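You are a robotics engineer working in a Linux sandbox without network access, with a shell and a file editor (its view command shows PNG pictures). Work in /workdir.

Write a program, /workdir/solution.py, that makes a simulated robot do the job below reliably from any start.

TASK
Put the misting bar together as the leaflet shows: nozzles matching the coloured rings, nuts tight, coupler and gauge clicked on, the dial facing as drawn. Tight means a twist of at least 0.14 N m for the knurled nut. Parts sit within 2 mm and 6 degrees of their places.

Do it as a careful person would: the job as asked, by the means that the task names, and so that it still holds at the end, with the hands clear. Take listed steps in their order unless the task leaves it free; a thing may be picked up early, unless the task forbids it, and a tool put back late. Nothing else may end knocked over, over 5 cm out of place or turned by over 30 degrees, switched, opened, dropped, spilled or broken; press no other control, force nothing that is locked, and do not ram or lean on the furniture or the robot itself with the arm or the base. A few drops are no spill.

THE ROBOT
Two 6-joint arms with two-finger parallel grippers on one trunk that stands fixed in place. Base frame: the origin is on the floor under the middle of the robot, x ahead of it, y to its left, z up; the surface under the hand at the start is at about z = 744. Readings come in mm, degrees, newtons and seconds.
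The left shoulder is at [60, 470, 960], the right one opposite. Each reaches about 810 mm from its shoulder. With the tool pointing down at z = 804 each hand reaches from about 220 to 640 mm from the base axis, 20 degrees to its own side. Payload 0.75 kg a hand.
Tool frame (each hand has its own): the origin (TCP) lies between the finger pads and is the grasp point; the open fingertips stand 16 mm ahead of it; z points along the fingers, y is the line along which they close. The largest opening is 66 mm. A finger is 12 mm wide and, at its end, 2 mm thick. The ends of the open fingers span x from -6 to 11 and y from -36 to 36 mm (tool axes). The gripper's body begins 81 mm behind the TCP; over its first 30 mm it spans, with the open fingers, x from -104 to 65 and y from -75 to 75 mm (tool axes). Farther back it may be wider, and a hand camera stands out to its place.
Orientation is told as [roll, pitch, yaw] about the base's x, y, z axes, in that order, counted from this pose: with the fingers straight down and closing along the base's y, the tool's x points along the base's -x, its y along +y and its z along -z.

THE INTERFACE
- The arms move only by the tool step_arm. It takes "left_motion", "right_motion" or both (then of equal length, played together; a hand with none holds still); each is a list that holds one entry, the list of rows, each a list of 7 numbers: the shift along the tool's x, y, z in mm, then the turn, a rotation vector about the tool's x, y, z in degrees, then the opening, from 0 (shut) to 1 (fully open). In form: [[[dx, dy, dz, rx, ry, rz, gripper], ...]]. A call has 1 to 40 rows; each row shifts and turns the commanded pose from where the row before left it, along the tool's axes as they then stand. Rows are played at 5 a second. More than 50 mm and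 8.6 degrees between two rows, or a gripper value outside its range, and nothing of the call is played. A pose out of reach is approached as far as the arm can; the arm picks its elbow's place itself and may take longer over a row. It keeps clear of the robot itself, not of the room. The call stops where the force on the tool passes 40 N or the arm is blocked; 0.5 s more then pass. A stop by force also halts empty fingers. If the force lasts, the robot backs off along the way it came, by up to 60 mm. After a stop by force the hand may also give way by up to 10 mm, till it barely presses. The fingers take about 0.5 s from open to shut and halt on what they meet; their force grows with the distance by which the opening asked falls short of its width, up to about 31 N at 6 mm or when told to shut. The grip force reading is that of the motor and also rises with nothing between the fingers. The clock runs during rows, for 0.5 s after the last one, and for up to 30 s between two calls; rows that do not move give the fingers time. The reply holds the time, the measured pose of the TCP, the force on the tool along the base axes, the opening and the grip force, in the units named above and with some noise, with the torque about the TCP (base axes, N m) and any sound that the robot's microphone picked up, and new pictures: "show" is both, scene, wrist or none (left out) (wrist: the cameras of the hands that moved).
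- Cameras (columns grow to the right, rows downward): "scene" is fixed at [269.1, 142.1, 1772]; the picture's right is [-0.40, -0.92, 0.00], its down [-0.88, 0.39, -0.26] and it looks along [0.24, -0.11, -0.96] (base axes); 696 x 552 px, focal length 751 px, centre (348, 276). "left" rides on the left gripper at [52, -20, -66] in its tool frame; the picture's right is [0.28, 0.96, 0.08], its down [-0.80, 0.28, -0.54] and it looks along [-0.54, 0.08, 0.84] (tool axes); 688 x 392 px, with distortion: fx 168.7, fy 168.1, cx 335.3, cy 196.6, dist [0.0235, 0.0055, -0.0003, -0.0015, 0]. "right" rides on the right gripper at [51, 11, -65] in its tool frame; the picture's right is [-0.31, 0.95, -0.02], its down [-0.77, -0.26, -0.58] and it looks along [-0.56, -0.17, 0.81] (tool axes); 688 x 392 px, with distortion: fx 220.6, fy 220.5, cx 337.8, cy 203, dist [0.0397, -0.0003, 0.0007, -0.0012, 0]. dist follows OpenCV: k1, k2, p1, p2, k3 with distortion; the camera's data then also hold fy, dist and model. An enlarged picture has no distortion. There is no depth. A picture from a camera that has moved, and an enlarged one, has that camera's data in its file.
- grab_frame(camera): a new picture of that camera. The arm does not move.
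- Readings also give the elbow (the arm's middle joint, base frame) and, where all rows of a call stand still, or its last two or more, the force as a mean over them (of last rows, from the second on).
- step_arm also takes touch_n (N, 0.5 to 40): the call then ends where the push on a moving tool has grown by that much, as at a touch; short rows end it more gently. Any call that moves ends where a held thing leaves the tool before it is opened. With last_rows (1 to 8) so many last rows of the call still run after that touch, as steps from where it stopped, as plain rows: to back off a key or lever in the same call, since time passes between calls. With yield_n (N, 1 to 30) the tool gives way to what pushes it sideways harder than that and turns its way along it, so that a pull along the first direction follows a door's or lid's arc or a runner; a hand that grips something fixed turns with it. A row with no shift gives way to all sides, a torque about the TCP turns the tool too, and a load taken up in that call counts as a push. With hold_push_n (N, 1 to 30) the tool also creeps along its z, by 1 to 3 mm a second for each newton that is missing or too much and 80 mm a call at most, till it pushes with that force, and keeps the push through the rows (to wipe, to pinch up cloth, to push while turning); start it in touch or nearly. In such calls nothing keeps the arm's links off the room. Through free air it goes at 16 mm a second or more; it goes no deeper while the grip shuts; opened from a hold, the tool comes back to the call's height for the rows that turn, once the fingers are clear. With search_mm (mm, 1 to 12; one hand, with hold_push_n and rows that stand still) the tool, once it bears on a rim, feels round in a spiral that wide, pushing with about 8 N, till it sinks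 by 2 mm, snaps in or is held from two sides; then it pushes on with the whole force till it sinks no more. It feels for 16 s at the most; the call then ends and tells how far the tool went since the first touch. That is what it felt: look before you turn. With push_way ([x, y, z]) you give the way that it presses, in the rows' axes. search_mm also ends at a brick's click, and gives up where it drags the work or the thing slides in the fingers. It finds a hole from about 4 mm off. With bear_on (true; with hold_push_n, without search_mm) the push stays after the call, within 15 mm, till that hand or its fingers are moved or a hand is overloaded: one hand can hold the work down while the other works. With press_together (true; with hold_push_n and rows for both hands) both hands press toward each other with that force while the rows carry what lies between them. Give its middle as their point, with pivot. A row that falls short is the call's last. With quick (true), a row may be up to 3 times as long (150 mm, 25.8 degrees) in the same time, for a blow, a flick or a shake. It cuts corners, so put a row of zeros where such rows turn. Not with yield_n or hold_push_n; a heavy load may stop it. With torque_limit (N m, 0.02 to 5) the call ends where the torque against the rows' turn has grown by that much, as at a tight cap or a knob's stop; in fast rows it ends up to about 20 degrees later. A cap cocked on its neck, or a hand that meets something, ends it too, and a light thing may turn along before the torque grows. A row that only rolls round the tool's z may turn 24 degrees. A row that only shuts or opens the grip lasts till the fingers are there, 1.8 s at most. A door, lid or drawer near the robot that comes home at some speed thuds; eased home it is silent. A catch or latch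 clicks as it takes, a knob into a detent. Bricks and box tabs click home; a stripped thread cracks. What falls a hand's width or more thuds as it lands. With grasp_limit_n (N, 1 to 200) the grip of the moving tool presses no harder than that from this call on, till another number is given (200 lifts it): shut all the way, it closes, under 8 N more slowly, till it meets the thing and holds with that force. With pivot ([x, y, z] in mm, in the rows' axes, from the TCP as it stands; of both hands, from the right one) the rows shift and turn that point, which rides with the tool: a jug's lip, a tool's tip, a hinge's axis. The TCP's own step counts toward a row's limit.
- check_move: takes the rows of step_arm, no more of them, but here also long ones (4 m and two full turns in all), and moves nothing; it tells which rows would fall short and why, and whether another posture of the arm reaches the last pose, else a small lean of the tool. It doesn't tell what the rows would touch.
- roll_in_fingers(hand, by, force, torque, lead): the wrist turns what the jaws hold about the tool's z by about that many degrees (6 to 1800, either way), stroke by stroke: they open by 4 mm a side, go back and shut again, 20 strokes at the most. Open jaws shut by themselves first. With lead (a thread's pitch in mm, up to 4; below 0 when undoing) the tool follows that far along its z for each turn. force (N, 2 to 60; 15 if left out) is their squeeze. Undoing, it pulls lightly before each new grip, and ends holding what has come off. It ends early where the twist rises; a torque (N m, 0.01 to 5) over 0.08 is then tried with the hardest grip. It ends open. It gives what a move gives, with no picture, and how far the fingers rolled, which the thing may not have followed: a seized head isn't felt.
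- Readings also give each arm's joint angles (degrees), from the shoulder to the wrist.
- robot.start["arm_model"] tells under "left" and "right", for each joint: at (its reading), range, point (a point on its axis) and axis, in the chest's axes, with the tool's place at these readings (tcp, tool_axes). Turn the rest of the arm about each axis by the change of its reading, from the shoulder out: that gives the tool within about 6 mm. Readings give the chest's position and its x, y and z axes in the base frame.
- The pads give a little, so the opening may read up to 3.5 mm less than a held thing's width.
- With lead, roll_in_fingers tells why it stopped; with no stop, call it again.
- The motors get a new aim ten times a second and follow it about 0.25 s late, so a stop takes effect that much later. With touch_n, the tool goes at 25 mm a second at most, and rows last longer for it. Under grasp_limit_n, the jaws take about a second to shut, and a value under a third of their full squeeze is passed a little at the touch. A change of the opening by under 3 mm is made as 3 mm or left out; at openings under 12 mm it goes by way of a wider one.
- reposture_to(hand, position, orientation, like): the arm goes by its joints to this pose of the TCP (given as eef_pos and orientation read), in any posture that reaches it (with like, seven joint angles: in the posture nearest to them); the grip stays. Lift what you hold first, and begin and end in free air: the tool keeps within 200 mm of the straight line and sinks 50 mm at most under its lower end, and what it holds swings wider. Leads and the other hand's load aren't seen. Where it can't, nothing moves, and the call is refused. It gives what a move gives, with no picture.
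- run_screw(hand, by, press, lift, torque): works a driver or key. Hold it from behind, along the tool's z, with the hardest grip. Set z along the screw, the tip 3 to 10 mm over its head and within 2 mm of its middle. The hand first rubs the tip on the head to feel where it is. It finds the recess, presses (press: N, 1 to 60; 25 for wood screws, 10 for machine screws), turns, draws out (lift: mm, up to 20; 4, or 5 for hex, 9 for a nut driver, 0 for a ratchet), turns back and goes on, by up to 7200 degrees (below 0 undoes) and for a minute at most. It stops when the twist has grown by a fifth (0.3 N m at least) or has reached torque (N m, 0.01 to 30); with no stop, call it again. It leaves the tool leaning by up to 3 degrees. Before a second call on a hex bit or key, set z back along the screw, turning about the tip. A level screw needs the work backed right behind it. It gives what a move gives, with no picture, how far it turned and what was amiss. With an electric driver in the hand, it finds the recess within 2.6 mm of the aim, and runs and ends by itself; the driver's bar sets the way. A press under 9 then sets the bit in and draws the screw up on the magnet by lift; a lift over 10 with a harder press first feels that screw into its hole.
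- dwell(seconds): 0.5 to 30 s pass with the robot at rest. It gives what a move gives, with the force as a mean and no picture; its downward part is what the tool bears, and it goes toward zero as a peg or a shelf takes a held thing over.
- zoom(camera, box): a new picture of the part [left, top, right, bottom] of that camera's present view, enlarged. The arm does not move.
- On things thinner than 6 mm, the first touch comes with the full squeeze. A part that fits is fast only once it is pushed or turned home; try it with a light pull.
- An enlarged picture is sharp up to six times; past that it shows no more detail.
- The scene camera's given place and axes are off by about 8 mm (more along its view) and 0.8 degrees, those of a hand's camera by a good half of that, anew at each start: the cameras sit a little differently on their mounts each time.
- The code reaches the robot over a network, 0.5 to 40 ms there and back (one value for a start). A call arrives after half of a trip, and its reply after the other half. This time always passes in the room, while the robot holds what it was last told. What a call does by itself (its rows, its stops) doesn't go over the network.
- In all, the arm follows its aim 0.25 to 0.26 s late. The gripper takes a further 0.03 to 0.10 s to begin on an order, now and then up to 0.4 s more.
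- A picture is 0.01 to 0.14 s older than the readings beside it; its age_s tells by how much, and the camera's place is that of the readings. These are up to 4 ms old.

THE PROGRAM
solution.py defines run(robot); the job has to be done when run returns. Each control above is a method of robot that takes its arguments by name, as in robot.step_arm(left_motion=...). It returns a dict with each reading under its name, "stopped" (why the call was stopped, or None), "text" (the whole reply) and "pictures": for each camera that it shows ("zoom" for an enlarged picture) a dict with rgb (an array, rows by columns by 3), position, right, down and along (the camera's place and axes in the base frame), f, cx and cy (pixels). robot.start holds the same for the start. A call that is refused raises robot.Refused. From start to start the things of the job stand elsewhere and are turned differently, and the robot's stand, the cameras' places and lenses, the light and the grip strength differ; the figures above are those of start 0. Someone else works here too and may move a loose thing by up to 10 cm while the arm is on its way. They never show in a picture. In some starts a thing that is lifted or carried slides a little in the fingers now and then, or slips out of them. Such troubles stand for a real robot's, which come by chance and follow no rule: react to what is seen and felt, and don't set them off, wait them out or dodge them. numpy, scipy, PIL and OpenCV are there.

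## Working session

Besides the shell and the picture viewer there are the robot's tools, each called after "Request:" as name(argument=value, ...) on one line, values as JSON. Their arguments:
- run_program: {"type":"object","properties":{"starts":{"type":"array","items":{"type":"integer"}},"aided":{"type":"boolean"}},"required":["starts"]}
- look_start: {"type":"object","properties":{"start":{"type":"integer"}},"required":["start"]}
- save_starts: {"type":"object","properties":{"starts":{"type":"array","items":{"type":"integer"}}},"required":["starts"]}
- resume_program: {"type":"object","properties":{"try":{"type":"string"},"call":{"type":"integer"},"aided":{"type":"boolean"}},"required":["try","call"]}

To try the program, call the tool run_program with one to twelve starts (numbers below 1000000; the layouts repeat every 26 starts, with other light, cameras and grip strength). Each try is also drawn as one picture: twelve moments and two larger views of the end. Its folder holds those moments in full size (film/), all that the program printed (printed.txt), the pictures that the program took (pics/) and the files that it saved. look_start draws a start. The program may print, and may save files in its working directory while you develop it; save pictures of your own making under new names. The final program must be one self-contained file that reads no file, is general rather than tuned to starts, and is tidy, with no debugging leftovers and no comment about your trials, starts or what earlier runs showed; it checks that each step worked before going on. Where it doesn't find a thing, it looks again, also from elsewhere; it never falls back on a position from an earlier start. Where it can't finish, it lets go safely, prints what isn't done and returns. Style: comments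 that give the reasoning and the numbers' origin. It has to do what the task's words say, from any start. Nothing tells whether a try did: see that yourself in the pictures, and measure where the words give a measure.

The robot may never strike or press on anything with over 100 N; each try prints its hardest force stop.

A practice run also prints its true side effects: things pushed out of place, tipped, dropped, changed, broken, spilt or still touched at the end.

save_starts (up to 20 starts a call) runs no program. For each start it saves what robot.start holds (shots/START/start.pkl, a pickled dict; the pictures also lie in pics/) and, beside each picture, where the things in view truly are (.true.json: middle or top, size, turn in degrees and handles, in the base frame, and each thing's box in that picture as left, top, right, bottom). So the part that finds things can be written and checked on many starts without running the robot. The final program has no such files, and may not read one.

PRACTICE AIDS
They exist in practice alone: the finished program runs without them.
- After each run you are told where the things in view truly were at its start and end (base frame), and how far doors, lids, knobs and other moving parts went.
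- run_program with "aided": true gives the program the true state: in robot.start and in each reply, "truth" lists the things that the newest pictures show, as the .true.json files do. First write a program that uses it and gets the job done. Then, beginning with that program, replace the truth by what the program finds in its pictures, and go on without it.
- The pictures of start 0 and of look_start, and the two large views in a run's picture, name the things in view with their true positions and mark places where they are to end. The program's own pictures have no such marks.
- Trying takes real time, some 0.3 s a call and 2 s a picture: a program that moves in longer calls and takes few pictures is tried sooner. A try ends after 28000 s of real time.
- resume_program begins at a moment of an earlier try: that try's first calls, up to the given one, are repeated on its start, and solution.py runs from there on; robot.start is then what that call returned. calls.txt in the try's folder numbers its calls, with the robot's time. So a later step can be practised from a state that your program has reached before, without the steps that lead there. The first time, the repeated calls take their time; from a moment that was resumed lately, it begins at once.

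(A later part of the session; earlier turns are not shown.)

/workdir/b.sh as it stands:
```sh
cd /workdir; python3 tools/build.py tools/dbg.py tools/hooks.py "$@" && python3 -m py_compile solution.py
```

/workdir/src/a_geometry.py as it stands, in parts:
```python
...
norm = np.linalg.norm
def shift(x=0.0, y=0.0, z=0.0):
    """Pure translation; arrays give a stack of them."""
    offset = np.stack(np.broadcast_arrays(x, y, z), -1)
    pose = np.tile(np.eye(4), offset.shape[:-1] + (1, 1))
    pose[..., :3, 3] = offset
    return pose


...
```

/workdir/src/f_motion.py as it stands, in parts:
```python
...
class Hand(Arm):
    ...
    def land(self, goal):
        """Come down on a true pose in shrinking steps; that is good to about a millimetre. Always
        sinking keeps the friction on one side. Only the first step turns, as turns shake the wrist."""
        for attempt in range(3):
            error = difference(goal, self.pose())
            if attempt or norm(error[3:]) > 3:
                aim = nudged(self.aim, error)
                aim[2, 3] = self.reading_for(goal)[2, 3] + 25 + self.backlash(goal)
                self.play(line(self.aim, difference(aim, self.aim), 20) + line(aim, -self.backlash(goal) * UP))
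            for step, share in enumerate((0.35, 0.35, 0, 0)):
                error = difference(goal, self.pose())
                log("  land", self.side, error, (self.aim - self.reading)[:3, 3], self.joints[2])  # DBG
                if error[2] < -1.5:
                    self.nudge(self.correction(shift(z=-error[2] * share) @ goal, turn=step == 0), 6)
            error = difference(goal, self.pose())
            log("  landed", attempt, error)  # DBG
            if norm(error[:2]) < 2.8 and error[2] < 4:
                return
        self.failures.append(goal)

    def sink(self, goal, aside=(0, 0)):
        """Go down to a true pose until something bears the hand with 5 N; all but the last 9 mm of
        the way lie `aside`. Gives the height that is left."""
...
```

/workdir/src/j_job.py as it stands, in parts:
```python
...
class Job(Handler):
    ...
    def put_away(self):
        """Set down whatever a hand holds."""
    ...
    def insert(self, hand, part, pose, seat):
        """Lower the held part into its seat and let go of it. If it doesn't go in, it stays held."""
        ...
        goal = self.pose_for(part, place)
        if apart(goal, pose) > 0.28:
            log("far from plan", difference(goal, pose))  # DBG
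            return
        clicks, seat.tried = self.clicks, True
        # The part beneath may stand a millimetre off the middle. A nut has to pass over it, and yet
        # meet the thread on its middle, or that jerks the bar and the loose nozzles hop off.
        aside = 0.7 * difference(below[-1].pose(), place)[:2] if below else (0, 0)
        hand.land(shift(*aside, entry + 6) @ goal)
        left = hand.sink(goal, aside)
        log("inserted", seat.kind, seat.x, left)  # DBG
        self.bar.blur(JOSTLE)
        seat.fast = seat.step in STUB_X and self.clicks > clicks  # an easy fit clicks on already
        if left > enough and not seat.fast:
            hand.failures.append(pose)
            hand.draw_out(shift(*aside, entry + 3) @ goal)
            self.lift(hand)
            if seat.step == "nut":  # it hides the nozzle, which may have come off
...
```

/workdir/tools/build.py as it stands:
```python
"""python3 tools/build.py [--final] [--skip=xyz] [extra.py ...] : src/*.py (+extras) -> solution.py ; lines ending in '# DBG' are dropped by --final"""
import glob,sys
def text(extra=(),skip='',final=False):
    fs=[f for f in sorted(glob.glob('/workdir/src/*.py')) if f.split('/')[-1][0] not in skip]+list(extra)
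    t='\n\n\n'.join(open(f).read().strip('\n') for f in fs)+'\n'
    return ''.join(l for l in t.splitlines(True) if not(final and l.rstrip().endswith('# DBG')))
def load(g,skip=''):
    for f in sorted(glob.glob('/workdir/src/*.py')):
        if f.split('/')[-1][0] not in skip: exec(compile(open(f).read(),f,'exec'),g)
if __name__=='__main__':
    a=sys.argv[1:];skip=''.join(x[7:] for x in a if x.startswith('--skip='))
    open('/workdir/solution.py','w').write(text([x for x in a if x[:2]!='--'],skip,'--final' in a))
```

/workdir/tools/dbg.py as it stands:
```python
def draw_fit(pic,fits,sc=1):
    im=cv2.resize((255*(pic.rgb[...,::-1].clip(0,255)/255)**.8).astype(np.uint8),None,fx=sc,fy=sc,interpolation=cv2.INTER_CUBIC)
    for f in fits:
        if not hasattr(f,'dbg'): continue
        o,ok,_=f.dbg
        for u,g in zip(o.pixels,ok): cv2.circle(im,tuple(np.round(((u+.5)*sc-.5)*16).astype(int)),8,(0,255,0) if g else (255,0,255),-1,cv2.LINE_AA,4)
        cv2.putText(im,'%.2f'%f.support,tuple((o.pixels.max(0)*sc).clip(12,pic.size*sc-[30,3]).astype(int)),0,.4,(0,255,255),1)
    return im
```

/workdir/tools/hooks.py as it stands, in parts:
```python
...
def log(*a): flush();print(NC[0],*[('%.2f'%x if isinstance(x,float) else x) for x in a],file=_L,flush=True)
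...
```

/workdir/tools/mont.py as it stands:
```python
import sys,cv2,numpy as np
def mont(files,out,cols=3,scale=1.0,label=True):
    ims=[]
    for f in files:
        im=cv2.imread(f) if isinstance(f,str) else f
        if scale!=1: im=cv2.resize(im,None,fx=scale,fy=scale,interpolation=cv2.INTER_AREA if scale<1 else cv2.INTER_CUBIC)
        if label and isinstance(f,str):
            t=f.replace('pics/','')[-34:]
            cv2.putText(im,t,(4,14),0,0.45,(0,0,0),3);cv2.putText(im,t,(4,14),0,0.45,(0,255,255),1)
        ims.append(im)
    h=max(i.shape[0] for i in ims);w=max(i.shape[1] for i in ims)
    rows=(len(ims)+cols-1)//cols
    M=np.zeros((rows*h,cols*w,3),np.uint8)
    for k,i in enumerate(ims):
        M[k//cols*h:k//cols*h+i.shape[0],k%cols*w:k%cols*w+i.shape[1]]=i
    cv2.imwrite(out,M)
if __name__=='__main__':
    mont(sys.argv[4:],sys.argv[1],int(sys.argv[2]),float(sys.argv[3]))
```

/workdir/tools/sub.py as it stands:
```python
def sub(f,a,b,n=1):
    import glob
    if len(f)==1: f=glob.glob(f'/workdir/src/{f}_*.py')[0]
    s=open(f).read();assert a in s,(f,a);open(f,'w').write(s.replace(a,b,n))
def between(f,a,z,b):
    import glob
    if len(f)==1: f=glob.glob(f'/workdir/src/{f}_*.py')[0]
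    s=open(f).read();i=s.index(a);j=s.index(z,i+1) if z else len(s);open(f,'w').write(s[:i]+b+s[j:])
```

```bash
cd /workdir && rm -f v/a.png; ls runs/068_start2005/pics | tail -20 | tr '\n' ' '; ls runs/068_start2001/pics | grep -E '^08[2-4]|^8[2-4]' | grep png | tr '\n' ' '; python3 tools/mont.py v/a.png 2 1 runs/068_start2005/d0967.jpg runs/068_start2005/d0984.jpg runs/068_start2005/d0988.jpg runs/068_start2005/d0996.jpg
```

```text
948_right.json 948_right.png 957_right.json 957_right.png 958_zoom.json 958_zoom.png 965_right.json 965_right.png 968_left.json 968_left.png 980_left.json 980_left.png 981_zoom.json 981_zoom.png 991_left.json 991_left.png 992_zoom.json 992_zoom.png 995_right.json 995_right.png 082_zoom.png 825_right.png 841_left.png 849_left.png 
```

View /workdir/v/a.png

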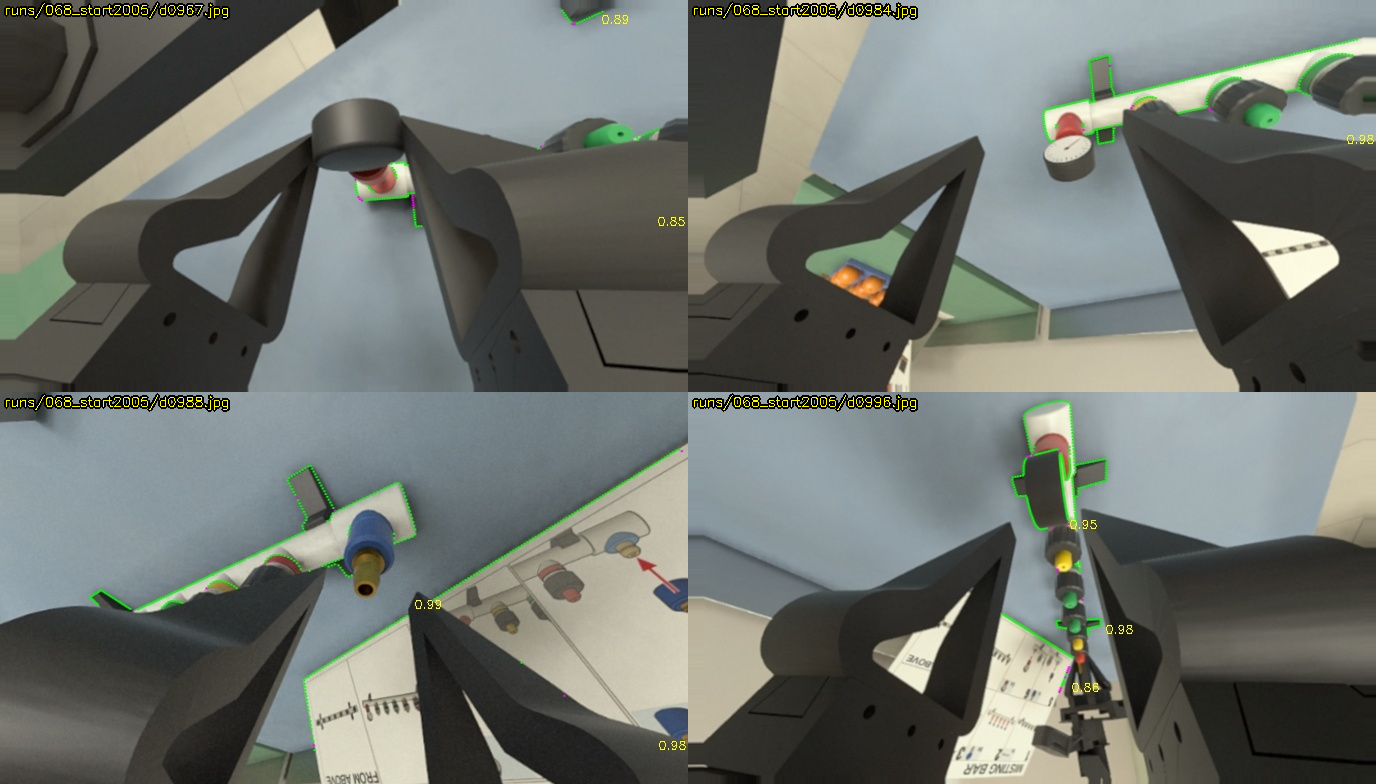

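```bash
cd /workdir && cat > exp/t_gauge.py <<'E'
import glob,re,sys
for r in sys.argv[1:]:
  for d in sorted(glob.glob('runs/%s_start*'%r)):
    out=[]
    for l in open(d+'/log.txt'):
        if 'LEG gauge' in l:
            le=re.findall(r'-?\d+\.?\d*',l.split('lean')[1]);out.append('| %s %.0f>%.0f'%('S' if 'to 188' in l else 'r',*map(float,le)))
        elif 'took gauge' in l: out.append('w'+l.split()[-2][:4])
        elif 'slid gauge' in l:
            v=list(map(float,re.findall(r'-?\d+\.\d*',l)));out.append('SL(%.0f,%.0f,%.0f)'%tuple(v[-3:]))
        elif out and 'BLOCKED' in l and 'left the tool' in l: out.append('DROP')
    print(d[5:].replace('start',''),' '.join(out))
E
python3 exp/t_gauge.py 057 065 068
```

```text
057_58 | S 45>53 w37.1 w37.4
057_60 | r 45>53 w37.1 | S 10>10 w17.0 w17.0
057_62 | r 46>46 w37.5 SL(-15,-0,-14) | r 45>53 w37.3 | S 30>30 w37.4 w37.3
057_63 | S 56>40 | S 46>53 w37.2 | S 1>0 w16.8 w37.5
057_64 | r 45>53 w37.2 | S 30>30 w37.4 w37.3
057_66 | r 46>53 w37.5 SL(-2,1,-2) | S 10>10 w17.1 w37.2
057_67 | r 4>5 w37.3 | S 54>54 w37.3 w37.3
057_68 | r 45>50 w37.1 | S 10>10 w37.4 w37.3
057_71 | r 45>53 w37.4 | S 0>0 w17.0 w17.0
057_78 | r 55>54 w37.2 | S 0>0 w16.9 w37.4
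057_82 | r 41>40 w21.4 | r 46>53 w37.3 | S 10>10 w16.9 w16.9
057_87 | r 36>35 w37.2 SL(-3,-0,-4) | r 46>53 w37.2 | S 30>30 w16.8 w16.8
065_1049 | r 16>15 w37.3 | r 46>53 w37.3 | S 20>20 w37.4 w37.7
065_1063 
065_1064 | r 24>25 w24.8 | S 54>54 w37.4 w16.9
065_1076 | r 46>46 w37.3 SL(-15,1,-14) | r 90>45 | r 45>53 w37.3 DROP | r 54>54 | S 46>50 w37.2 | r 30>30 w37.5 | S 30>30 w37.4 w17.1
065_1077 | S 47>53 w37.2 w17.0
065_1078 | r 45>53 w37.5 | S 30>30 w37.2 w37.5
065_1081 | r 4>5 w37.1 | S 55>54 w37.4 w16.8
065_1091 | r 5>6 w37.2 | r 45>53 w37.5 | S 0>0 w16.8 w37.5
065_1092 | r 54>54 w37.3 | S 10>10 w16.9 w17.0
065_1097 | r 54>54 w37.5 | S 10>10 w37.5 w17.0
065_127 | r 46>46 w37.5 SL(11,2,12) | r 45>53 w37.2 | S 40>40 w16.8 w37.5
065_54 | r 54>54 w37.5 | S 0>0 w17.1 w17.1
068_1049 | r 26>25 w37.2 | r 46>53 w37.4 | S 20>20 w37.3 SL(1,-15,-1) | S 90>10 | S 90>10 SL(4,-0,0) | r 45>53 w37.4 | S 30>30 | S 30>30 w37.3 w16.9
068_1063 | r 31>31 w23.9 | r 54>54 w37.5 | S 10>10 w37.5 w17.1
068_2000 | r 25>25 w24.8 | S 54>54 w37.1 w17.0
068_2001 | r 4>5 w37.0 DROP | S 10>10 w16.8 w16.8
068_2002 | r 45>53 w37.4 | S 0>0 w16.9 w16.9
068_2003 | r 45>53 w37.1 | S 10>10 w17.0 w17.0
068_2004 | r 46>50 w37.2 SL(-1,0,1) | S 0>0 w16.8 w16.8
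068_2005 | S 46>50 w37.2 w16.9
068_2006 | r 41>40 w21.2 | r 45>53 w37.4 | S 10>10 w16.8 w16.8
068_2007 | r 45>53 w37.3 | S 10>10 w17.0 w17.0
068_2008 | S 45>53 w37.5 w37.2
068_2009 | r 4>5 w37.1 | r 46>53 w37.4 | S 0>0 w17.0 w37.4
```

```bash
cd /workdir && python3 - <<'E'
import sys;sys.path.insert(0,'tools')
from sub import *
sub('f','''        """Come down on a true pose in shrinking steps; that is good to about a millimetre. Always
        sinking keeps the friction on one side. Only the first step turns, as turns shake the wrist."""''',
'''        """Come down on a true pose in shrinking steps; that is good to about a millimetre. Always
        sinking keeps the friction on one side. Only the first step turns, as turns shake the wrist.
        Gives how far aside the tool has ended."""''')
sub('f','''            if norm(error[:2]) < 2.8 and error[2] < 4:
                return
        self.failures.append(goal)
''','''            if norm(error[:2]) < 2.8 and error[2] < 4:
                break
        else:
            self.failures.append(goal)
        return norm(error[:2])
''')
sub('j','''        hand.land(shift(*aside, entry + 6) @ goal)
''','''        if hand.land(shift(*aside, entry + 6) @ goal) > 4:  # the arm is too short for the part as it is held
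            return self.put_away()
''')
E
bash b.sh
```

```text
(no output)
```

Request:
run_program(starts=[2010,2011,2012,2013,2014,2015,2016,2017,2018,2019,2020,2021])

```text
start 2010: the program ran to its end; ended at 2159 s after 1044 calls; force stops 1, the hardest at 61 N; side effects: none; picture: runs/069_start2010/film.png
truly, at the start (base frame, mm): misting bar middle [533.0, -6.0, 780.0], turned -96.0 degrees; strainer middle [335.0, 72.0, 767.0], turned -111.0 degrees; red nozzle middle [651.0, -71.0, 758.0], turned -112.0 degrees; strainer middle [398.0, 320.0, 767.0], turned -85.0 degrees; yellow nozzle middle [621.0, -271.0, 758.0], turned -84.0 degrees; strainer middle [658.0, 135.0, 767.0], turned 91.0 degrees; green nozzle middle [441.0, -213.0, 758.0], turned -5.0 degrees; strainer middle [601.0, 254.0, 767.0], turned 90.0 degrees; green nozzle middle [382.0, -146.0, 758.0], turned -73.0 degrees; strainer middle [314.0, -158.0, 767.0], turned -139.0 degrees; yellow nozzle middle [347.0, -323.0, 758.0], turned -61.0 degrees; knurled nut middle [629.0, 14.0, 759.0], turned 125.0 degrees; knurled nut middle [450.0, 206.0, 759.0], turned 159.0 degrees; knurled nut middle [514.0, -319.0, 759.0], turned 21.0 degrees; knurled nut middle [541.0, -270.0, 759.0], turned 162.0 degrees; knurled nut middle [616.0, -353.0, 759.0], turned -130.0 degrees
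truly, at the end (base frame, mm): misting bar middle [481.0, 18.0, 780.0], turned -92.0 degrees; red nozzle middle [485.0, 138.0, 831.0], turned 163.0 degrees; yellow nozzle middle [482.0, 78.0, 831.0], turned -110.0 degrees; green nozzle middle [478.0, -42.0, 831.0], turned -137.0 degrees; green nozzle middle [480.0, 18.0, 831.0], turned -28.0 degrees; yellow nozzle middle [477.0, -101.0, 831.0], turned -135.0 degrees; knurled nut middle [483.0, 78.0, 817.0], turned 86.0 degrees; knurled nut middle [485.0, 138.0, 817.0], turned 129.0 degrees; knurled nut middle [479.0, -42.0, 817.0], turned 82.0 degrees; knurled nut middle [477.0, -102.0, 817.0], turned 165.0 degrees; knurled nut middle [481.0, 18.0, 817.0], turned -97.0 degrees; hose coupler middle [487.0, 206.0, 818.0], turned 89.0 degrees; pressure gauge middle [474.0, -170.0, 829.0], turned -92.0 degrees
The misting bar is assembled.

start 2011: the program ran to its end; ended at 2145 s after 992 calls; force stops 0; side effects: none; picture: runs/069_start2011/film.png
truly, at the start (base frame, mm): misting bar middle [474.0, 2.0, 765.0], turned -94.0 degrees; strainer middle [300.0, 158.0, 751.0], turned -1.0 degrees; red nozzle middle [337.0, -47.0, 742.0], turned 145.0 degrees; strainer middle [325.0, -1.0, 751.0], turned -38.0 degrees; yellow nozzle middle [254.0, -15.0, 742.0], turned 8.0 degrees; strainer middle [556.0, 74.0, 751.0], turned 140.0 degrees; green nozzle middle [576.0, -186.0, 742.0], turned 99.0 degrees; strainer middle [568.0, 5.0, 751.0], turned 95.0 degrees; green nozzle middle [379.0, -63.0, 742.0], turned -19.0 degrees; strainer middle [399.0, 80.0, 751.0], turned -84.0 degrees; yellow nozzle middle [281.0, 111.0, 742.0], turned 152.0 degrees; knurled nut middle [351.0, -242.0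, 744.0], turned -93.0 degrees; knurled nut middle [335.0, -339.0, 744.0], turned -2.0 degrees; knurled nut middle [435.0, -343.0, 744.0], turned 4.0 degrees; knurled nut middle [300.0, -178.0, 744.0], turned -72.0 degrees; knurled nut middle [203.0, -243.0, 744.0], turned 149.0 degrees
truly, at the end (base frame, mm): misting bar middle [468.0, -2.0, 765.0], turned -96.0 degrees; red nozzle middle [479.0, 117.0, 815.0], turned 111.0 degrees; yellow nozzle middle [456.0, -121.0, 815.0], turned 87.0 degrees; green nozzle middle [461.0, -61.0, 815.0], turned 110.0 degrees; green nozzle middle [467.0, -2.0, 815.0], turned -22.0 degrees; yellow nozzle middle [473.0, 58.0, 815.0], turned 108.0 degrees; knurled nut middle [456.0, -121.0, 802.0], turned 175.0 degrees; knurled nut middle [462.0, -61.0, 802.0], turned -82.0 degrees; knurled nut middle [474.0, 58.0, 802.0], turned 3.0 degrees; knurled nut middle [479.0, 118.0, 802.0], turned -70.0 degrees; knurled nut middle [468.0, -2.0, 802.0], turned 28.0 degrees; hose coupler middle [486.0, 185.0, 802.0], turned -82.0 degrees; pressure gauge middle [450.0, -189.0, 813.0], turned -96.0 degrees; strainer holder middle [356.0, 161.0, 743.0], turned -94.0 degrees
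The misting bar is assembled.

start 2012: the program ran to its end; ended at 1842 s after 831 calls; force stops 0; side effects: none; picture: runs/069_start2012/film.png
truly, at the start (base frame, mm): misting bar middle [501.0, 208.0, 765.0], turned -97.0 degrees; strainer middle [573.0, 99.0, 751.0], turned 158.0 degrees; red nozzle middle [411.0, -71.0, 742.0], turned 128.0 degrees; strainer middle [619.0, 327.0, 751.0], turned 74.0 degrees; yellow nozzle middle [450.0, -170.0, 742.0], turned 69.0 degrees; strainer middle [331.0, 328.0, 751.0], turned 169.0 degrees; green nozzle middle [394.0, 93.0, 742.0], turned 121.0 degrees; strainer middle [498.0, 518.0, 751.0], turned 32.0 degrees; green nozzle middle [382.0, 60.0, 742.0], turned 146.0 degrees; strainer middle [305.0, 258.0, 751.0], turned 143.0 degrees; yellow nozzle middle [337.0, 124.0, 742.0], turned -100.0 degrees; knurled nut middle [380.0, -177.0, 744.0], turned 16.0 degrees; knurled nut middle [596.0, 62.0, 744.0], turned -87.0 degrees; knurled nut middle [278.0, 18.0, 744.0], turned 29.0 degrees; knurled nut middle [596.0, 268.0, 744.0], turned -73.0 degrees; knurled nut middle [582.0, 407.0, 744.0], turned -84.0 degrees
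truly, at the end (base frame, mm): misting bar middle [483.0, 214.0, 765.0], turned -91.0 degrees; red nozzle middle [486.0, 333.0, 815.0], turned 86.0 degrees; yellow nozzle middle [481.0, 94.0, 815.0], turned 129.0 degrees; green nozzle middle [484.0, 214.0, 815.0], turned -12.0 degrees; green nozzle middle [482.0, 154.0, 815.0], turned 25.0 degrees; yellow nozzle middle [484.0, 273.0, 815.0], turned -175.0 degrees; knurled nut middle [481.0, 94.0, 802.0], turned 67.0 degrees; knurled nut middle [483.0, 214.0, 802.0], turned -106.0 degrees; knurled nut middle [486.0, 334.0, 802.0], turned -58.0 degrees; knurled nut middle [485.0, 274.0, 802.0], turned -113.0 degrees; knurled nut middle [482.0, 154.0, 802.0], turned -159.0 degrees; hose coupler middle [487.0, 402.0, 802.0], turned 99.0 degrees; pressure gauge middle [480.0, 26.0, 813.0], turned -91.0 degrees; strainer holder middle [418.0, 410.0, 743.0], turned -95.0 degrees; clementine middle [381.0, -712.0, 763.0], turned -102.0 degrees; clementine middle [376.0, -780.0, 763.0], turned 42.0 degrees
The misting bar is assembled.

start 2013: the program ran to its end; ended at 2093 s after 1056 calls; force stops 0; side effects: none; picture: runs/069_start2013/film.png
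truly, at the start (base frame, mm): misting bar middle [514.0, -76.0, 763.0], turned -102.0 degrees; strainer middle [354.0, -57.0, 749.0], turned 24.0 degrees; red nozzle middle [567.0, -302.0, 740.0], turned -141.0 degrees; strainer middle [412.0, 229.0, 749.0], turned 36.0 degrees; yellow nozzle middle [297.0, 68.0, 740.0], turned -52.0 degrees; strainer middle [589.0, 179.0, 749.0], turned 89.0 degrees; green nozzle middle [563.0, -474.0, 740.0], turned 28.0 degrees; strainer middle [651.0, 171.0, 749.0], turned 57.0 degrees; green nozzle middle [329.0, -311.0, 740.0], turned 101.0 degrees; strainer middle [323.0, 105.0, 749.0], turned -120.0 degrees; yellow nozzle middle [641.0, -345.0, 740.0], turned 180.0 degrees; knurled nut middle [393.0, -184.0, 741.0], turned 138.0 degrees; knurled nut middle [474.0, 172.0, 741.0], turned 124.0 degrees; knurled nut middle [406.0, -250.0, 741.0], turned -125.0 degrees; knurled nut middle [411.0, -548.0, 741.0], turned 171.0 degrees; knurled nut middle [451.0, -387.0, 741.0], turned 104.0 degrees
truly, at the end (base frame, mm): misting bar middle [508.0, -81.0, 763.0], turned -102.0 degrees; red nozzle middle [532.0, 36.0, 813.0], turned 140.0 degrees; yellow nozzle middle [482.0, -198.0, 813.0], turned 155.0 degrees; green nozzle middle [495.0, -139.0, 813.0], turned -82.0 degrees; green nozzle middle [507.0, -81.0, 813.0], turned -12.0 degrees; yellow nozzle middle [520.0, -23.0, 813.0], turned -148.0 degrees; knurled nut middle [495.0, -140.0, 799.0], turned 35.0 degrees; knurled nut middle [533.0, 36.0, 799.0], turned 54.0 degrees; knurled nut middle [483.0, -199.0, 799.0], turned 150.0 degrees; knurled nut middle [520.0, -23.0, 799.0], turned 153.0 degrees; knurled nut middle [508.0, -81.0, 799.0], turned -8.0 degrees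; hose coupler middle [547.0, 102.0, 800.0], turned 171.0 degrees; pressure gauge middle [469.0, -265.0, 811.0], turned -102.0 degrees
The misting bar is assembled.

start 2014: the program ran to its end; ended at 2220 s after 1120 calls; force stops 0; side effects: none; picture: runs/069_start2014/film.png
truly, at the start (base frame, mm): misting bar middle [544.0, 101.0, 771.0], turned -83.0 degrees; strainer middle [467.0, 43.0, 758.0], turned 28.0 degrees; red nozzle middle [401.0, 21.0, 749.0], turned 4.0 degrees; strainer middle [537.0, 340.0, 758.0], turned -93.0 degrees; yellow nozzle middle [367.0, 170.0, 749.0], turned -85.0 degrees; strainer middle [531.0, 442.0, 758.0], turned 111.0 degrees; green nozzle middle [592.0, -217.0, 749.0], turned 140.0 degrees; strainer middle [451.0, -15.0, 758.0], turned 159.0 degrees; green nozzle middle [531.0, -200.0, 749.0], turned -164.0 degrees; strainer middle [369.0, 124.0, 758.0], turned 149.0 degrees; yellow nozzle middle [483.0, -301.0, 749.0], turned 89.0 degrees; knurled nut middle [335.0, -343.0, 750.0], turned -72.0 degrees; knurled nut middle [356.0, -11.0, 750.0], turned -120.0 degrees; knurled nut middle [681.0, -203.0, 750.0], turned 72.0 degrees; knurled nut middle [703.0, -144.0, 750.0], turned 94.0 degrees; knurled nut middle [306.0, -193.0, 750.0], turned -9.0 degrees
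truly, at the end (base frame, mm): misting bar middle [534.0, 103.0, 771.0], turned -81.0 degrees; red nozzle middle [515.0, 221.0, 822.0], turned 18.0 degrees; yellow nozzle middle [525.0, 162.0, 822.0], turned -129.0 degrees; green nozzle middle [534.0, 103.0, 822.0], turned 128.0 degrees; green nozzle middle [543.0, 44.0, 822.0], turned -129.0 degrees; yellow nozzle middle [553.0, -15.0, 822.0], turned 62.0 degrees; knurled nut middle [515.0, 222.0, 808.0], turned 57.0 degrees; knurled nut middle [525.0, 163.0, 808.0], turned -95.0 degrees; knurled nut middle [553.0, -15.0, 808.0], turned 86.0 degrees; knurled nut middle [544.0, 44.0, 808.0], turned 74.0 degrees; knurled nut middle [534.0, 103.0, 808.0], turned -2.0 degrees; hose coupler middle [505.0, 289.0, 808.0], turned 75.0 degrees; pressure gauge middle [564.0, -82.0, 820.0], turned -82.0 degrees; strainer holder middle [432.0, 219.0, 749.0], turned -89.0 degrees
The misting bar is assembled.

start 2015: the program ran to its end; ended at 2264 s after 1148 calls; force stops 0; side effects: none; picture: runs/069_start2015/film.png
truly, at the start (base frame, mm): misting bar middle [526.0, -26.0, 771.0], turned -100.0 degrees; strainer middle [626.0, 264.0, 757.0], turned -86.0 degrees; red nozzle middle [286.0, -380.0, 748.0], turned 55.0 degrees; strainer middle [315.0, -62.0, 757.0], turned 23.0 degrees; yellow nozzle middle [295.0, 76.0, 748.0], turned -55.0 degrees; strainer middle [298.0, -6.0, 757.0], turned 44.0 degrees; green nozzle middle [408.0, 324.0, 748.0], turned 76.0 degrees; strainer middle [360.0, -34.0, 757.0], turned -32.0 degrees; green nozzle middle [382.0, -90.0, 748.0], turned 103.0 degrees; strainer middle [383.0, -159.0, 757.0], turned 21.0 degrees; yellow nozzle middle [324.0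, 127.0, 748.0], turned -124.0 degrees; knurled nut middle [371.0, 13.0, 750.0], turned 67.0 degrees; knurled nut middle [443.0, 273.0, 750.0], turned -96.0 degrees; knurled nut middle [528.0, -404.0, 750.0], turned 95.0 degrees; knurled nut middle [471.0, -434.0, 750.0], turned 121.0 degrees; knurled nut middle [510.0, -294.0, 750.0], turned 47.0 degrees
truly, at the end (base frame, mm): misting bar middle [516.0, -39.0, 771.0], turned -113.0 degrees; red nozzle middle [562.0, 72.0, 821.0], turned -164.0 degrees; yellow nozzle middle [470.0, -149.0, 821.0], turned -162.0 degrees; green nozzle middle [516.0, -38.0, 821.0], turned -39.0 degrees; green nozzle middle [493.0, -94.0, 821.0], turned 123.0 degrees; yellow nozzle middle [539.0, 17.0, 821.0], turned 165.0 degrees; knurled nut middle [563.0, 72.0, 808.0], turned 124.0 degrees; knurled nut middle [539.0, 17.0, 808.0], turned 131.0 degrees; knurled nut middle [493.0, -94.0, 808.0], turned 141.0 degrees; knurled nut middle [516.0, -39.0, 808.0], turned 109.0 degrees; knurled nut middle [470.0, -149.0, 808.0], turned -59.0 degrees; hose coupler middle [589.0, 135.0, 808.0], turned -172.0 degrees; pressure gauge middle [443.0, -212.0, 819.0], turned -113.0 degrees
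The misting bar is assembled.

start 2016: the program ran to its end; ended at 2040 s after 952 calls; force stops 0; side effects: none; picture: runs/069_start2016/film.png
truly, at the start (base frame, mm): misting bar middle [479.0, -33.0, 777.0], turned -72.0 degrees; strainer middle [317.0, -149.0, 763.0], turned 35.0 degrees; red nozzle middle [315.0, -45.0, 754.0], turned -10.0 degrees; strainer middle [524.0, 342.0, 763.0], turned 19.0 degrees; yellow nozzle middle [589.0, 131.0, 754.0], turned 120.0 degrees; strainer middle [269.0, 132.0, 763.0], turned 71.0 degrees; green nozzle middle [321.0, -3.0, 754.0], turned 85.0 degrees; strainer middle [246.0, 312.0, 763.0], turned -134.0 degrees; green nozzle middle [362.0, -20.0, 754.0], turned -135.0 degrees; strainer middle [242.0, 216.0, 763.0], turned 39.0 degrees; yellow nozzle middle [431.0, -303.0, 754.0], turned 73.0 degrees; knurled nut middle [312.0, -264.0, 755.0], turned -10.0 degrees; knurled nut middle [375.0, -235.0, 755.0], turned 142.0 degrees; knurled nut middle [483.0, -363.0, 755.0], turned -126.0 degrees; knurled nut middle [378.0, -120.0, 755.0], turned -124.0 degrees; knurled nut middle [610.0, -114.0, 755.0], turned 112.0 degrees
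truly, at the end (base frame, mm): misting bar middle [474.0, -39.0, 777.0], turned -73.0 degrees; red nozzle middle [438.0, 76.0, 827.0], turned -19.0 degrees; yellow nozzle middle [455.0, 18.0, 827.0], turned 77.0 degrees; green nozzle middle [491.0, -96.0, 827.0], turned 90.0 degrees; green nozzle middle [473.0, -39.0, 827.0], turned -91.0 degrees; yellow nozzle middle [508.0, -153.0, 827.0], turned 83.0 degrees; knurled nut middle [508.0, -154.0, 813.0], turned -117.0 degrees; knurled nut middle [474.0, -39.0, 813.0], turned -161.0 degrees; knurled nut middle [491.0, -96.0, 813.0], turned -53.0 degrees; knurled nut middle [439.0, 76.0, 813.0], turned -33.0 degrees; knurled nut middle [456.0, 19.0, 813.0], turned 146.0 degrees; hose coupler middle [419.0, 141.0, 814.0], turned 40.0 degrees; pressure gauge middle [528.0, -219.0, 825.0], turned -73.0 degrees
The misting bar is assembled.

start 2017: the program ran to its end; ended at 2119 s after 1069 calls; force stops 0; side effects: none; picture: runs/069_start2017/film.png
truly, at the start (base frame, mm): misting bar middle [585.0, 147.0, 769.0], turned 94.0 degrees; strainer middle [557.0, 388.0, 755.0], turned -86.0 degrees; red nozzle middle [365.0, 428.0, 746.0], turned -33.0 degrees; strainer middle [362.0, 338.0, 755.0], turned 74.0 degrees; yellow nozzle middle [408.0, -232.0, 746.0], turned 31.0 degrees; strainer middle [422.0, 111.0, 755.0], turned 78.0 degrees; green nozzle middle [327.0, 185.0, 746.0], turned -125.0 degrees; strainer middle [490.0, 280.0, 755.0], turned -98.0 degrees; green nozzle middle [478.0, 88.0, 746.0], turned 23.0 degrees; strainer middle [418.0, 30.0, 755.0], turned 156.0 degrees; yellow nozzle middle [437.0, -89.0, 746.0], turned 48.0 degrees; knurled nut middle [361.0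, 22.0, 748.0], turned 55.0 degrees; knurled nut middle [581.0, -156.0, 748.0], turned 178.0 degrees; knurled nut middle [453.0, -152.0, 748.0], turned -177.0 degrees; knurled nut middle [381.0, 124.0, 748.0], turned 24.0 degrees; knurled nut middle [294.0, 48.0, 748.0], turned 138.0 degrees
truly, at the end (base frame, mm): misting bar middle [531.0, 171.0, 769.0], turned 95.0 degrees; red nozzle middle [540.0, 52.0, 819.0], turned -139.0 degrees; yellow nozzle middle [521.0, 290.0, 819.0], turned -11.0 degrees; green nozzle middle [526.0, 231.0, 819.0], turned -147.0 degrees; green nozzle middle [530.0, 171.0, 819.0], turned -17.0 degrees; yellow nozzle middle [535.0, 112.0, 819.0], turned 63.0 degrees; knurled nut middle [526.0, 231.0, 806.0], turned 103.0 degrees; knurled nut middle [541.0, 52.0, 806.0], turned 176.0 degrees; knurled nut middle [536.0, 112.0, 806.0], turned 173.0 degrees; knurled nut middle [531.0, 171.0, 806.0], turned -26.0 degrees; knurled nut middle [521.0, 291.0, 806.0], turned 79.0 degrees; hose coupler middle [546.0, -16.0, 806.0], turned -176.0 degrees; pressure gauge middle [515.0, 359.0, 817.0], turned 95.0 degrees; strainer holder middle [439.0, 272.0, 747.0], turned -92.0 degrees
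The misting bar is assembled.

start 2018: the program ran to its end; ended at 2208 s after 1067 calls; force stops 1, the hardest at 40 N; side effects: none; picture: runs/069_start2018/film.png
truly, at the start (base frame, mm): misting bar middle [521.0, 53.0, 768.0], turned -89.0 degrees; strainer middle [602.0, 152.0, 755.0], turned -99.0 degrees; red nozzle middle [437.0, -167.0, 746.0], turned 133.0 degrees; strainer middle [485.0, 329.0, 755.0], turned 2.0 degrees; yellow nozzle middle [481.0, -288.0, 746.0], turned -59.0 degrees; strainer middle [402.0, -24.0, 755.0], turned 64.0 degrees; green nozzle middle [366.0, -6.0, 746.0], turned 5.0 degrees; strainer middle [338.0, -118.0, 755.0], turned -75.0 degrees; green nozzle middle [609.0, -158.0, 746.0], turned -139.0 degrees; strainer middle [661.0, -37.0, 755.0], turned 6.0 degrees; yellow nozzle middle [311.0, 4.0, 746.0], turned 129.0 degrees; knurled nut middle [371.0, -250.0, 747.0], turned 98.0 degrees; knurled nut middle [306.0, -328.0, 747.0], turned -93.0 degrees; knurled nut middle [431.0, 194.0, 747.0], turned 75.0 degrees; knurled nut middle [595.0, -350.0, 747.0], turned 98.0 degrees; knurled nut middle [374.0, -80.0, 747.0], turned -95.0 degrees
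truly, at the end (base frame, mm): misting bar middle [502.0, 62.0, 768.0], turned -88.0 degrees; red nozzle middle [497.0, 181.0, 819.0], turned 23.0 degrees; yellow nozzle middle [505.0, -58.0, 819.0], turned -54.0 degrees; green nozzle middle [501.0, 61.0, 819.0], turned -35.0 degrees; green nozzle middle [503.0, 2.0, 819.0], turned -139.0 degrees; yellow nozzle middle [499.0, 121.0, 819.0], turned -62.0 degrees; knurled nut middle [504.0, 2.0, 805.0], turned 80.0 degrees; knurled nut middle [505.0, -58.0, 805.0], turned -168.0 degrees; knurled nut middle [498.0, 181.0, 805.0], turned -12.0 degrees; knurled nut middle [502.0, 62.0, 805.0], turned 99.0 degrees; knurled nut middle [500.0, 121.0, 805.0], turned -123.0 degrees; hose coupler middle [496.0, 249.0, 805.0], turned -173.0 degrees; pressure gauge middle [508.0, -126.0, 817.0], turned -89.0 degrees; strainer holder middle [378.0, 167.0, 746.0], turned -88.0 degrees
The misting bar is assembled.

start 2019: the program ran to its end; ended at 2147 s after 1054 calls; force stops 0; side effects: none; picture: runs/069_start2019/film.png
truly, at the start (base frame, mm): misting bar middle [518.0, 97.0, 779.0], turned -92.0 degrees; strainer middle [326.0, 223.0, 766.0], turned -50.0 degrees; red nozzle middle [281.0, -226.0, 757.0], turned 20.0 degrees; strainer middle [389.0, 101.0, 766.0], turned 142.0 degrees; yellow nozzle middle [400.0, 11.0, 757.0], turned 8.0 degrees; strainer middle [291.0, 7.0, 766.0], turned -20.0 degrees; green nozzle middle [551.0, -236.0, 757.0], turned 54.0 degrees; strainer middle [262.0, 345.0, 766.0], turned -125.0 degrees; green nozzle middle [310.0, -50.0, 757.0], turned 40.0 degrees; strainer middle [591.0, 132.0, 766.0], turned -11.0 degrees; yellow nozzle middle [285.0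, 175.0, 757.0], turned -51.0 degrees; knurled nut middle [575.0, -118.0, 758.0], turned -76.0 degrees; knurled nut middle [432.0, -80.0, 758.0], turned -113.0 degrees; knurled nut middle [598.0, 284.0, 758.0], turned -58.0 degrees; knurled nut middle [456.0, -328.0, 758.0], turned 122.0 degrees; knurled nut middle [463.0, -214.0, 758.0], turned -10.0 degrees
truly, at the end (base frame, mm): misting bar middle [514.0, 96.0, 779.0], turned -93.0 degrees; red nozzle middle [520.0, 216.0, 830.0], turned 13.0 degrees; yellow nozzle middle [508.0, -23.0, 830.0], turned 62.0 degrees; green nozzle middle [510.0, 37.0, 830.0], turned 26.0 degrees; green nozzle middle [514.0, 96.0, 830.0], turned 93.0 degrees; yellow nozzle middle [517.0, 156.0, 830.0], turned -137.0 degrees; knurled nut middle [514.0, 96.0, 816.0], turned -96.0 degrees; knurled nut middle [521.0, 216.0, 816.0], turned -143.0 degrees; knurled nut middle [518.0, 156.0, 816.0], turned -148.0 degrees; knurled nut middle [511.0, 36.0, 816.0], turned 132.0 degrees; knurled nut middle [508.0, -23.0, 816.0], turned 55.0 degrees; hose coupler middle [524.0, 284.0, 816.0], turned 41.0 degrees; pressure gauge middle [504.0, -91.0, 828.0], turned -90.0 degrees; strainer holder middle [377.0, 233.0, 757.0], turned -88.0 degrees
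The misting bar is assembled.

start 2020: the program ran to its end; ended at 2133 s after 1017 calls; force stops 0; side effects: none; picture: runs/069_start2020/film.png
truly, at the start (base frame, mm): misting bar middle [526.0, 38.0, 780.0], turned -94.0 degrees; strainer middle [265.0, 154.0, 766.0], turned 170.0 degrees; red nozzle middle [325.0, 53.0, 757.0], turned 124.0 degrees; strainer middle [396.0, 370.0, 766.0], turned -113.0 degrees; yellow nozzle middle [345.0, -70.0, 757.0], turned 159.0 degrees; strainer middle [435.0, 81.0, 766.0], turned -166.0 degrees; green nozzle middle [316.0, -131.0, 757.0], turned 70.0 degrees; strainer middle [420.0, 21.0, 766.0], turned 10.0 degrees; green nozzle middle [567.0, -269.0, 757.0], turned -29.0 degrees; strainer middle [353.0, -33.0, 766.0], turned 165.0 degrees; yellow nozzle middle [488.0, -258.0, 757.0], turned -159.0 degrees; knurled nut middle [440.0, -99.0, 758.0], turned 29.0 degrees; knurled nut middle [457.0, 292.0, 758.0], turned -2.0 degrees; knurled nut middle [605.0, 34.0, 758.0], turned -124.0 degrees; knurled nut middle [598.0, -101.0, 758.0], turned -168.0 degrees; knurled nut middle [409.0, -329.0, 758.0], turned -72.0 degrees
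truly, at the end (base frame, mm): misting bar middle [478.0, 52.0, 780.0], turned -91.0 degrees; red nozzle middle [480.0, 171.0, 830.0], turned 58.0 degrees; yellow nozzle middle [479.0, 112.0, 830.0], turned 176.0 degrees; green nozzle middle [477.0, 52.0, 830.0], turned 49.0 degrees; green nozzle middle [476.0, -8.0, 830.0], turned 20.0 degrees; yellow nozzle middle [475.0, -68.0, 830.0], turned -132.0 degrees; knurled nut middle [478.0, 52.0, 817.0], turned 94.0 degrees; knurled nut middle [481.0, 172.0, 817.0], turned -64.0 degrees; knurled nut middle [479.0, 112.0, 817.0], turned -155.0 degrees; knurled nut middle [477.0, -8.0, 817.0], turned -178.0 degrees; knurled nut middle [476.0, -68.0, 816.0], turned -123.0 degrees; hose coupler middle [482.0, 240.0, 817.0], turned -167.0 degrees; pressure gauge middle [474.0, -136.0, 828.0], turned -92.0 degrees
The misting bar is assembled.

start 2021: the program ran to its end; ended at 2339 s after 1191 calls; force stops 0; side effects: none; picture: runs/069_start2021/film.png
truly, at the start (base frame, mm): misting bar middle [544.0, 29.0, 770.0], turned -101.0 degrees; strainer middle [287.0, 278.0, 757.0], turned 127.0 degrees; red nozzle middle [313.0, 118.0, 748.0], turned 109.0 degrees; strainer middle [373.0, -76.0, 757.0], turned -31.0 degrees; yellow nozzle middle [298.0, 176.0, 748.0], turned -128.0 degrees; strainer middle [414.0, -88.0, 757.0], turned -159.0 degrees; green nozzle middle [316.0, -136.0, 748.0], turned 45.0 degrees; strainer middle [341.0, 140.0, 757.0], turned 107.0 degrees; green nozzle middle [450.0, -295.0, 748.0], turned 6.0 degrees; strainer middle [520.0, 250.0, 757.0], turned 103.0 degrees; yellow nozzle middle [355.0, -236.0, 748.0], turned -148.0 degrees; knurled nut middle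 [432.0, 24.0, 749.0], turned -90.0 degrees; knurled nut middle [639.0, -299.0, 749.0], turned -73.0 degrees; knurled nut middle [380.0, -158.0, 749.0], turned 39.0 degrees; knurled nut middle [307.0, -221.0, 749.0], turned 1.0 degrees; knurled nut middle [440.0, -216.0, 749.0], turned 78.0 degrees
truly, at the end (base frame, mm): misting bar middle [538.0, 24.0, 770.0], turned -104.0 degrees; yellow nozzle middle [552.0, 82.0, 821.0], turned -176.0 degrees; green nozzle middle [537.0, 24.0, 821.0], turned 64.0 degrees; green nozzle middle [523.0, -34.0, 821.0], turned -32.0 degrees; yellow nozzle middle [509.0, -92.0, 821.0], turned 147.0 degrees; knurled nut middle [568.0, 140.0, 807.0], turned -88.0 degrees; knurled nut middle [523.0, -34.0, 807.0], turned -21.0 degrees; knurled nut middle [553.0, 82.0, 807.0], turned 10.0 degrees; knurled nut middle [509.0, -93.0, 807.0], turned -68.0 degrees; knurled nut middle [538.0, 24.0, 807.0], turned 133.0 degrees; hose coupler middle [584.0, 206.0, 807.0], turned 82.0 degrees; pressure gauge middle [492.0, -159.0, 819.0], turned -104.0 degrees; strainer holder middle [409.0, 209.0, 748.0], turned -76.0 degrees
The misting bar is assembled.
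```

```bash
cd /workdir; python3 tools/summ.py 069 650 | sed 's/ ; [0-9]* gone [a-z ]*\[[^]]*\]//g; s/ ; [0-9]* dial [-0-9. ]*;/ ;/'
```

```text
== 069_start2010 strokes 34 5:0.60 3:0.34 2:0.30 3:0.29 3:0.31
15 gone nut [506.7 -323.7 748.6] ; 122 inserted strainer 120 2.65 ; 173 inserted strainer 0 3.94 ; 416 ROOM a nut is out of reach 12.39 [-34.6 20.] ; 429 ROOM a nut is out of reach 7.19 [-17.3 10.] ; 912 BLOCKED stopped in row 4 (left hand): the force on the tool passed its limit at 61 N ['advance', 'bring', 'take', 'seize', 'land', 'nudge'] ; 961 snap@22 ; 1036 snap@18
== 069_start2011 strokes 32 2:0.30 3:0.32 3:0.33 3:0.30 3:0.28
48 inserted strainer 120 2.00 ; 126 inserted strainer 0 2.15 ; 841 took coupler 0.00 46.20 ; 889 snap@26 ; 895 LEG gauge [578.3 -79.7] right cost 19.7 to [301.8 -183.2 749.] lean [20.9 20.6] ; 984 snap@18
== 069_start2012 strokes 20 3:0.34 2:0.29 2:0.28 3:0.29 3:0.31
122 inserted strainer 120 2.70 ; 149 inserted strainer 0 2.01 ; 722 snap@22 ; 728 LEG gauge [590.1 -39.9] right cost 17.7 to [331.8 -16.8 748.6] lean [45.8 46.3] ; 740 slid gauge 0.36 0.86 [3.8 -12.4 -5. -11.6 0.8 -12.8] ; 823 snap@18
== 069_start2013 strokes 39 6:0.25 2:0.28 2:0.28 6:0.27 6:0.44
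53 gone strainer [584.8 170.6 732.9] ; 547 landed 1 [-10.9 -8.9 -17.6 -5.7 2.9 2.7] ; 549 landed 2 [21.9 15.6 16.8 0.8 -1.7 -0.7] ; 551 took nut 18.00 31.60 ; 554 slid bar 0.11 1.00 [-7.6 2.4 0. 0. 0. 2.6] ; 935 inserted coupler -188 10.22 ; 988 snap@22 ; 1048 snap@18
== 069_start2014 strokes 46 6:0.26 2:0.30 3:0.29 3:0.30 2:0.34
50 inserted strainer -120 2.25 ; 75 inserted strainer -60 2.74 ; 1034 snap@22 ; 1112 snap@22
== 069_start2015 strokes 46 2:0.49 2:0.34 3:0.29 4:0.31 6:0.27
670 slid bar 0.72 0.98 [-6.3 1.2 0. 0. 0. -5.9] ; 986 inserted coupler -188 10.91 ; 1009 inserted coupler -188 11.66 ; 1060 snap@22 ; 1139 snap@18
== 069_start2016 strokes 31 4:0.27 3:0.28 4:0.32 2:0.27 3:0.30
162 seated True [-0.5 -0. -1.8 -0.1 -0.1 0.] ; 209 unseated strainer 120 ; 213 reseated strainer 120 ; 276 unseated strainer 120 ; 280 reseated strainer 120 ; 845 unseated coupler -188 ; 847 reseated coupler -188 ; 866 snap@22 ; 944 snap@18
== 069_start2017 strokes 38 3:0.55 2:0.34 5:0.27 2:0.29 2:0.28
19 slid bar 0.65 0.89 [-4.2 -6.8 0. 0. 0. 0.9] ; 75 inserted strainer 60 2.13 ; 407 landed 1 [2.5 1.6 2.5 0.2 -0.1 -0.3] ; 410 landed 2 [2. 3. 0.1 0.2 -0.8 0.1] ; 457 ROOM a nut can't be turned 16.90 [-34.6 20.] ; 546 ROOM a nut can't be turned 13.58 [-17.3 10.] ; 979 snap@22 ; 1061 snap@22
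== 069_start2018 strokes 40 4:0.27 4:0.33 2:0.50 3:0.28 2:0.38
105 inserted strainer -60 2.05 ; 135 ROOM a strainer is out of reach 10.19 [-10. 17.3] ; 984 snap@22 ; 1059 snap@26
== 069_start2019 strokes 37 2:0.28 4:0.29 2:0.28 3:0.68 2:0.33
15 gone coupler [347.2 39.3 762.1] ; 126 took strainer 0.00 17.80 ; 168 slid strainer 0.61 0.77 [0.2 0.8 5.4 0.6 3. 1.4] ; 176 inserted strainer 120 8.01 ; 234 landed 1 [1.1 3.4 1.2
== 069_start2020 strokes 32 2:0.32 5:0.29 2:0.29 2:0.35 2:0.68
8 gone green nozzle [560.4 -271.8 743.4] ; 53 inserted strainer 120 2.61 ; 106 inserted strainer -120 2.13 ; 379 ROOM a nut is out of reach 8.71 [-40. 0.] ; 392 ROOM a nut is out of reach 5.96 [-20. 0.] ; 404 ROOM a nut is out of reach 5.18 [-20. 0.] ; 931 snap@22 ; 1009 snap@22
== 069_start2021 strokes 52 2:0.29 2:0.37 2:0.43 2:0.32 2:0.31
53 inserted strainer -60 2.16 ; 78 inserted strainer 120 2.96 ; 178 inserted red nozzle -120 4.15 ; 1103 snap@22 ; 1182 snap@22
```

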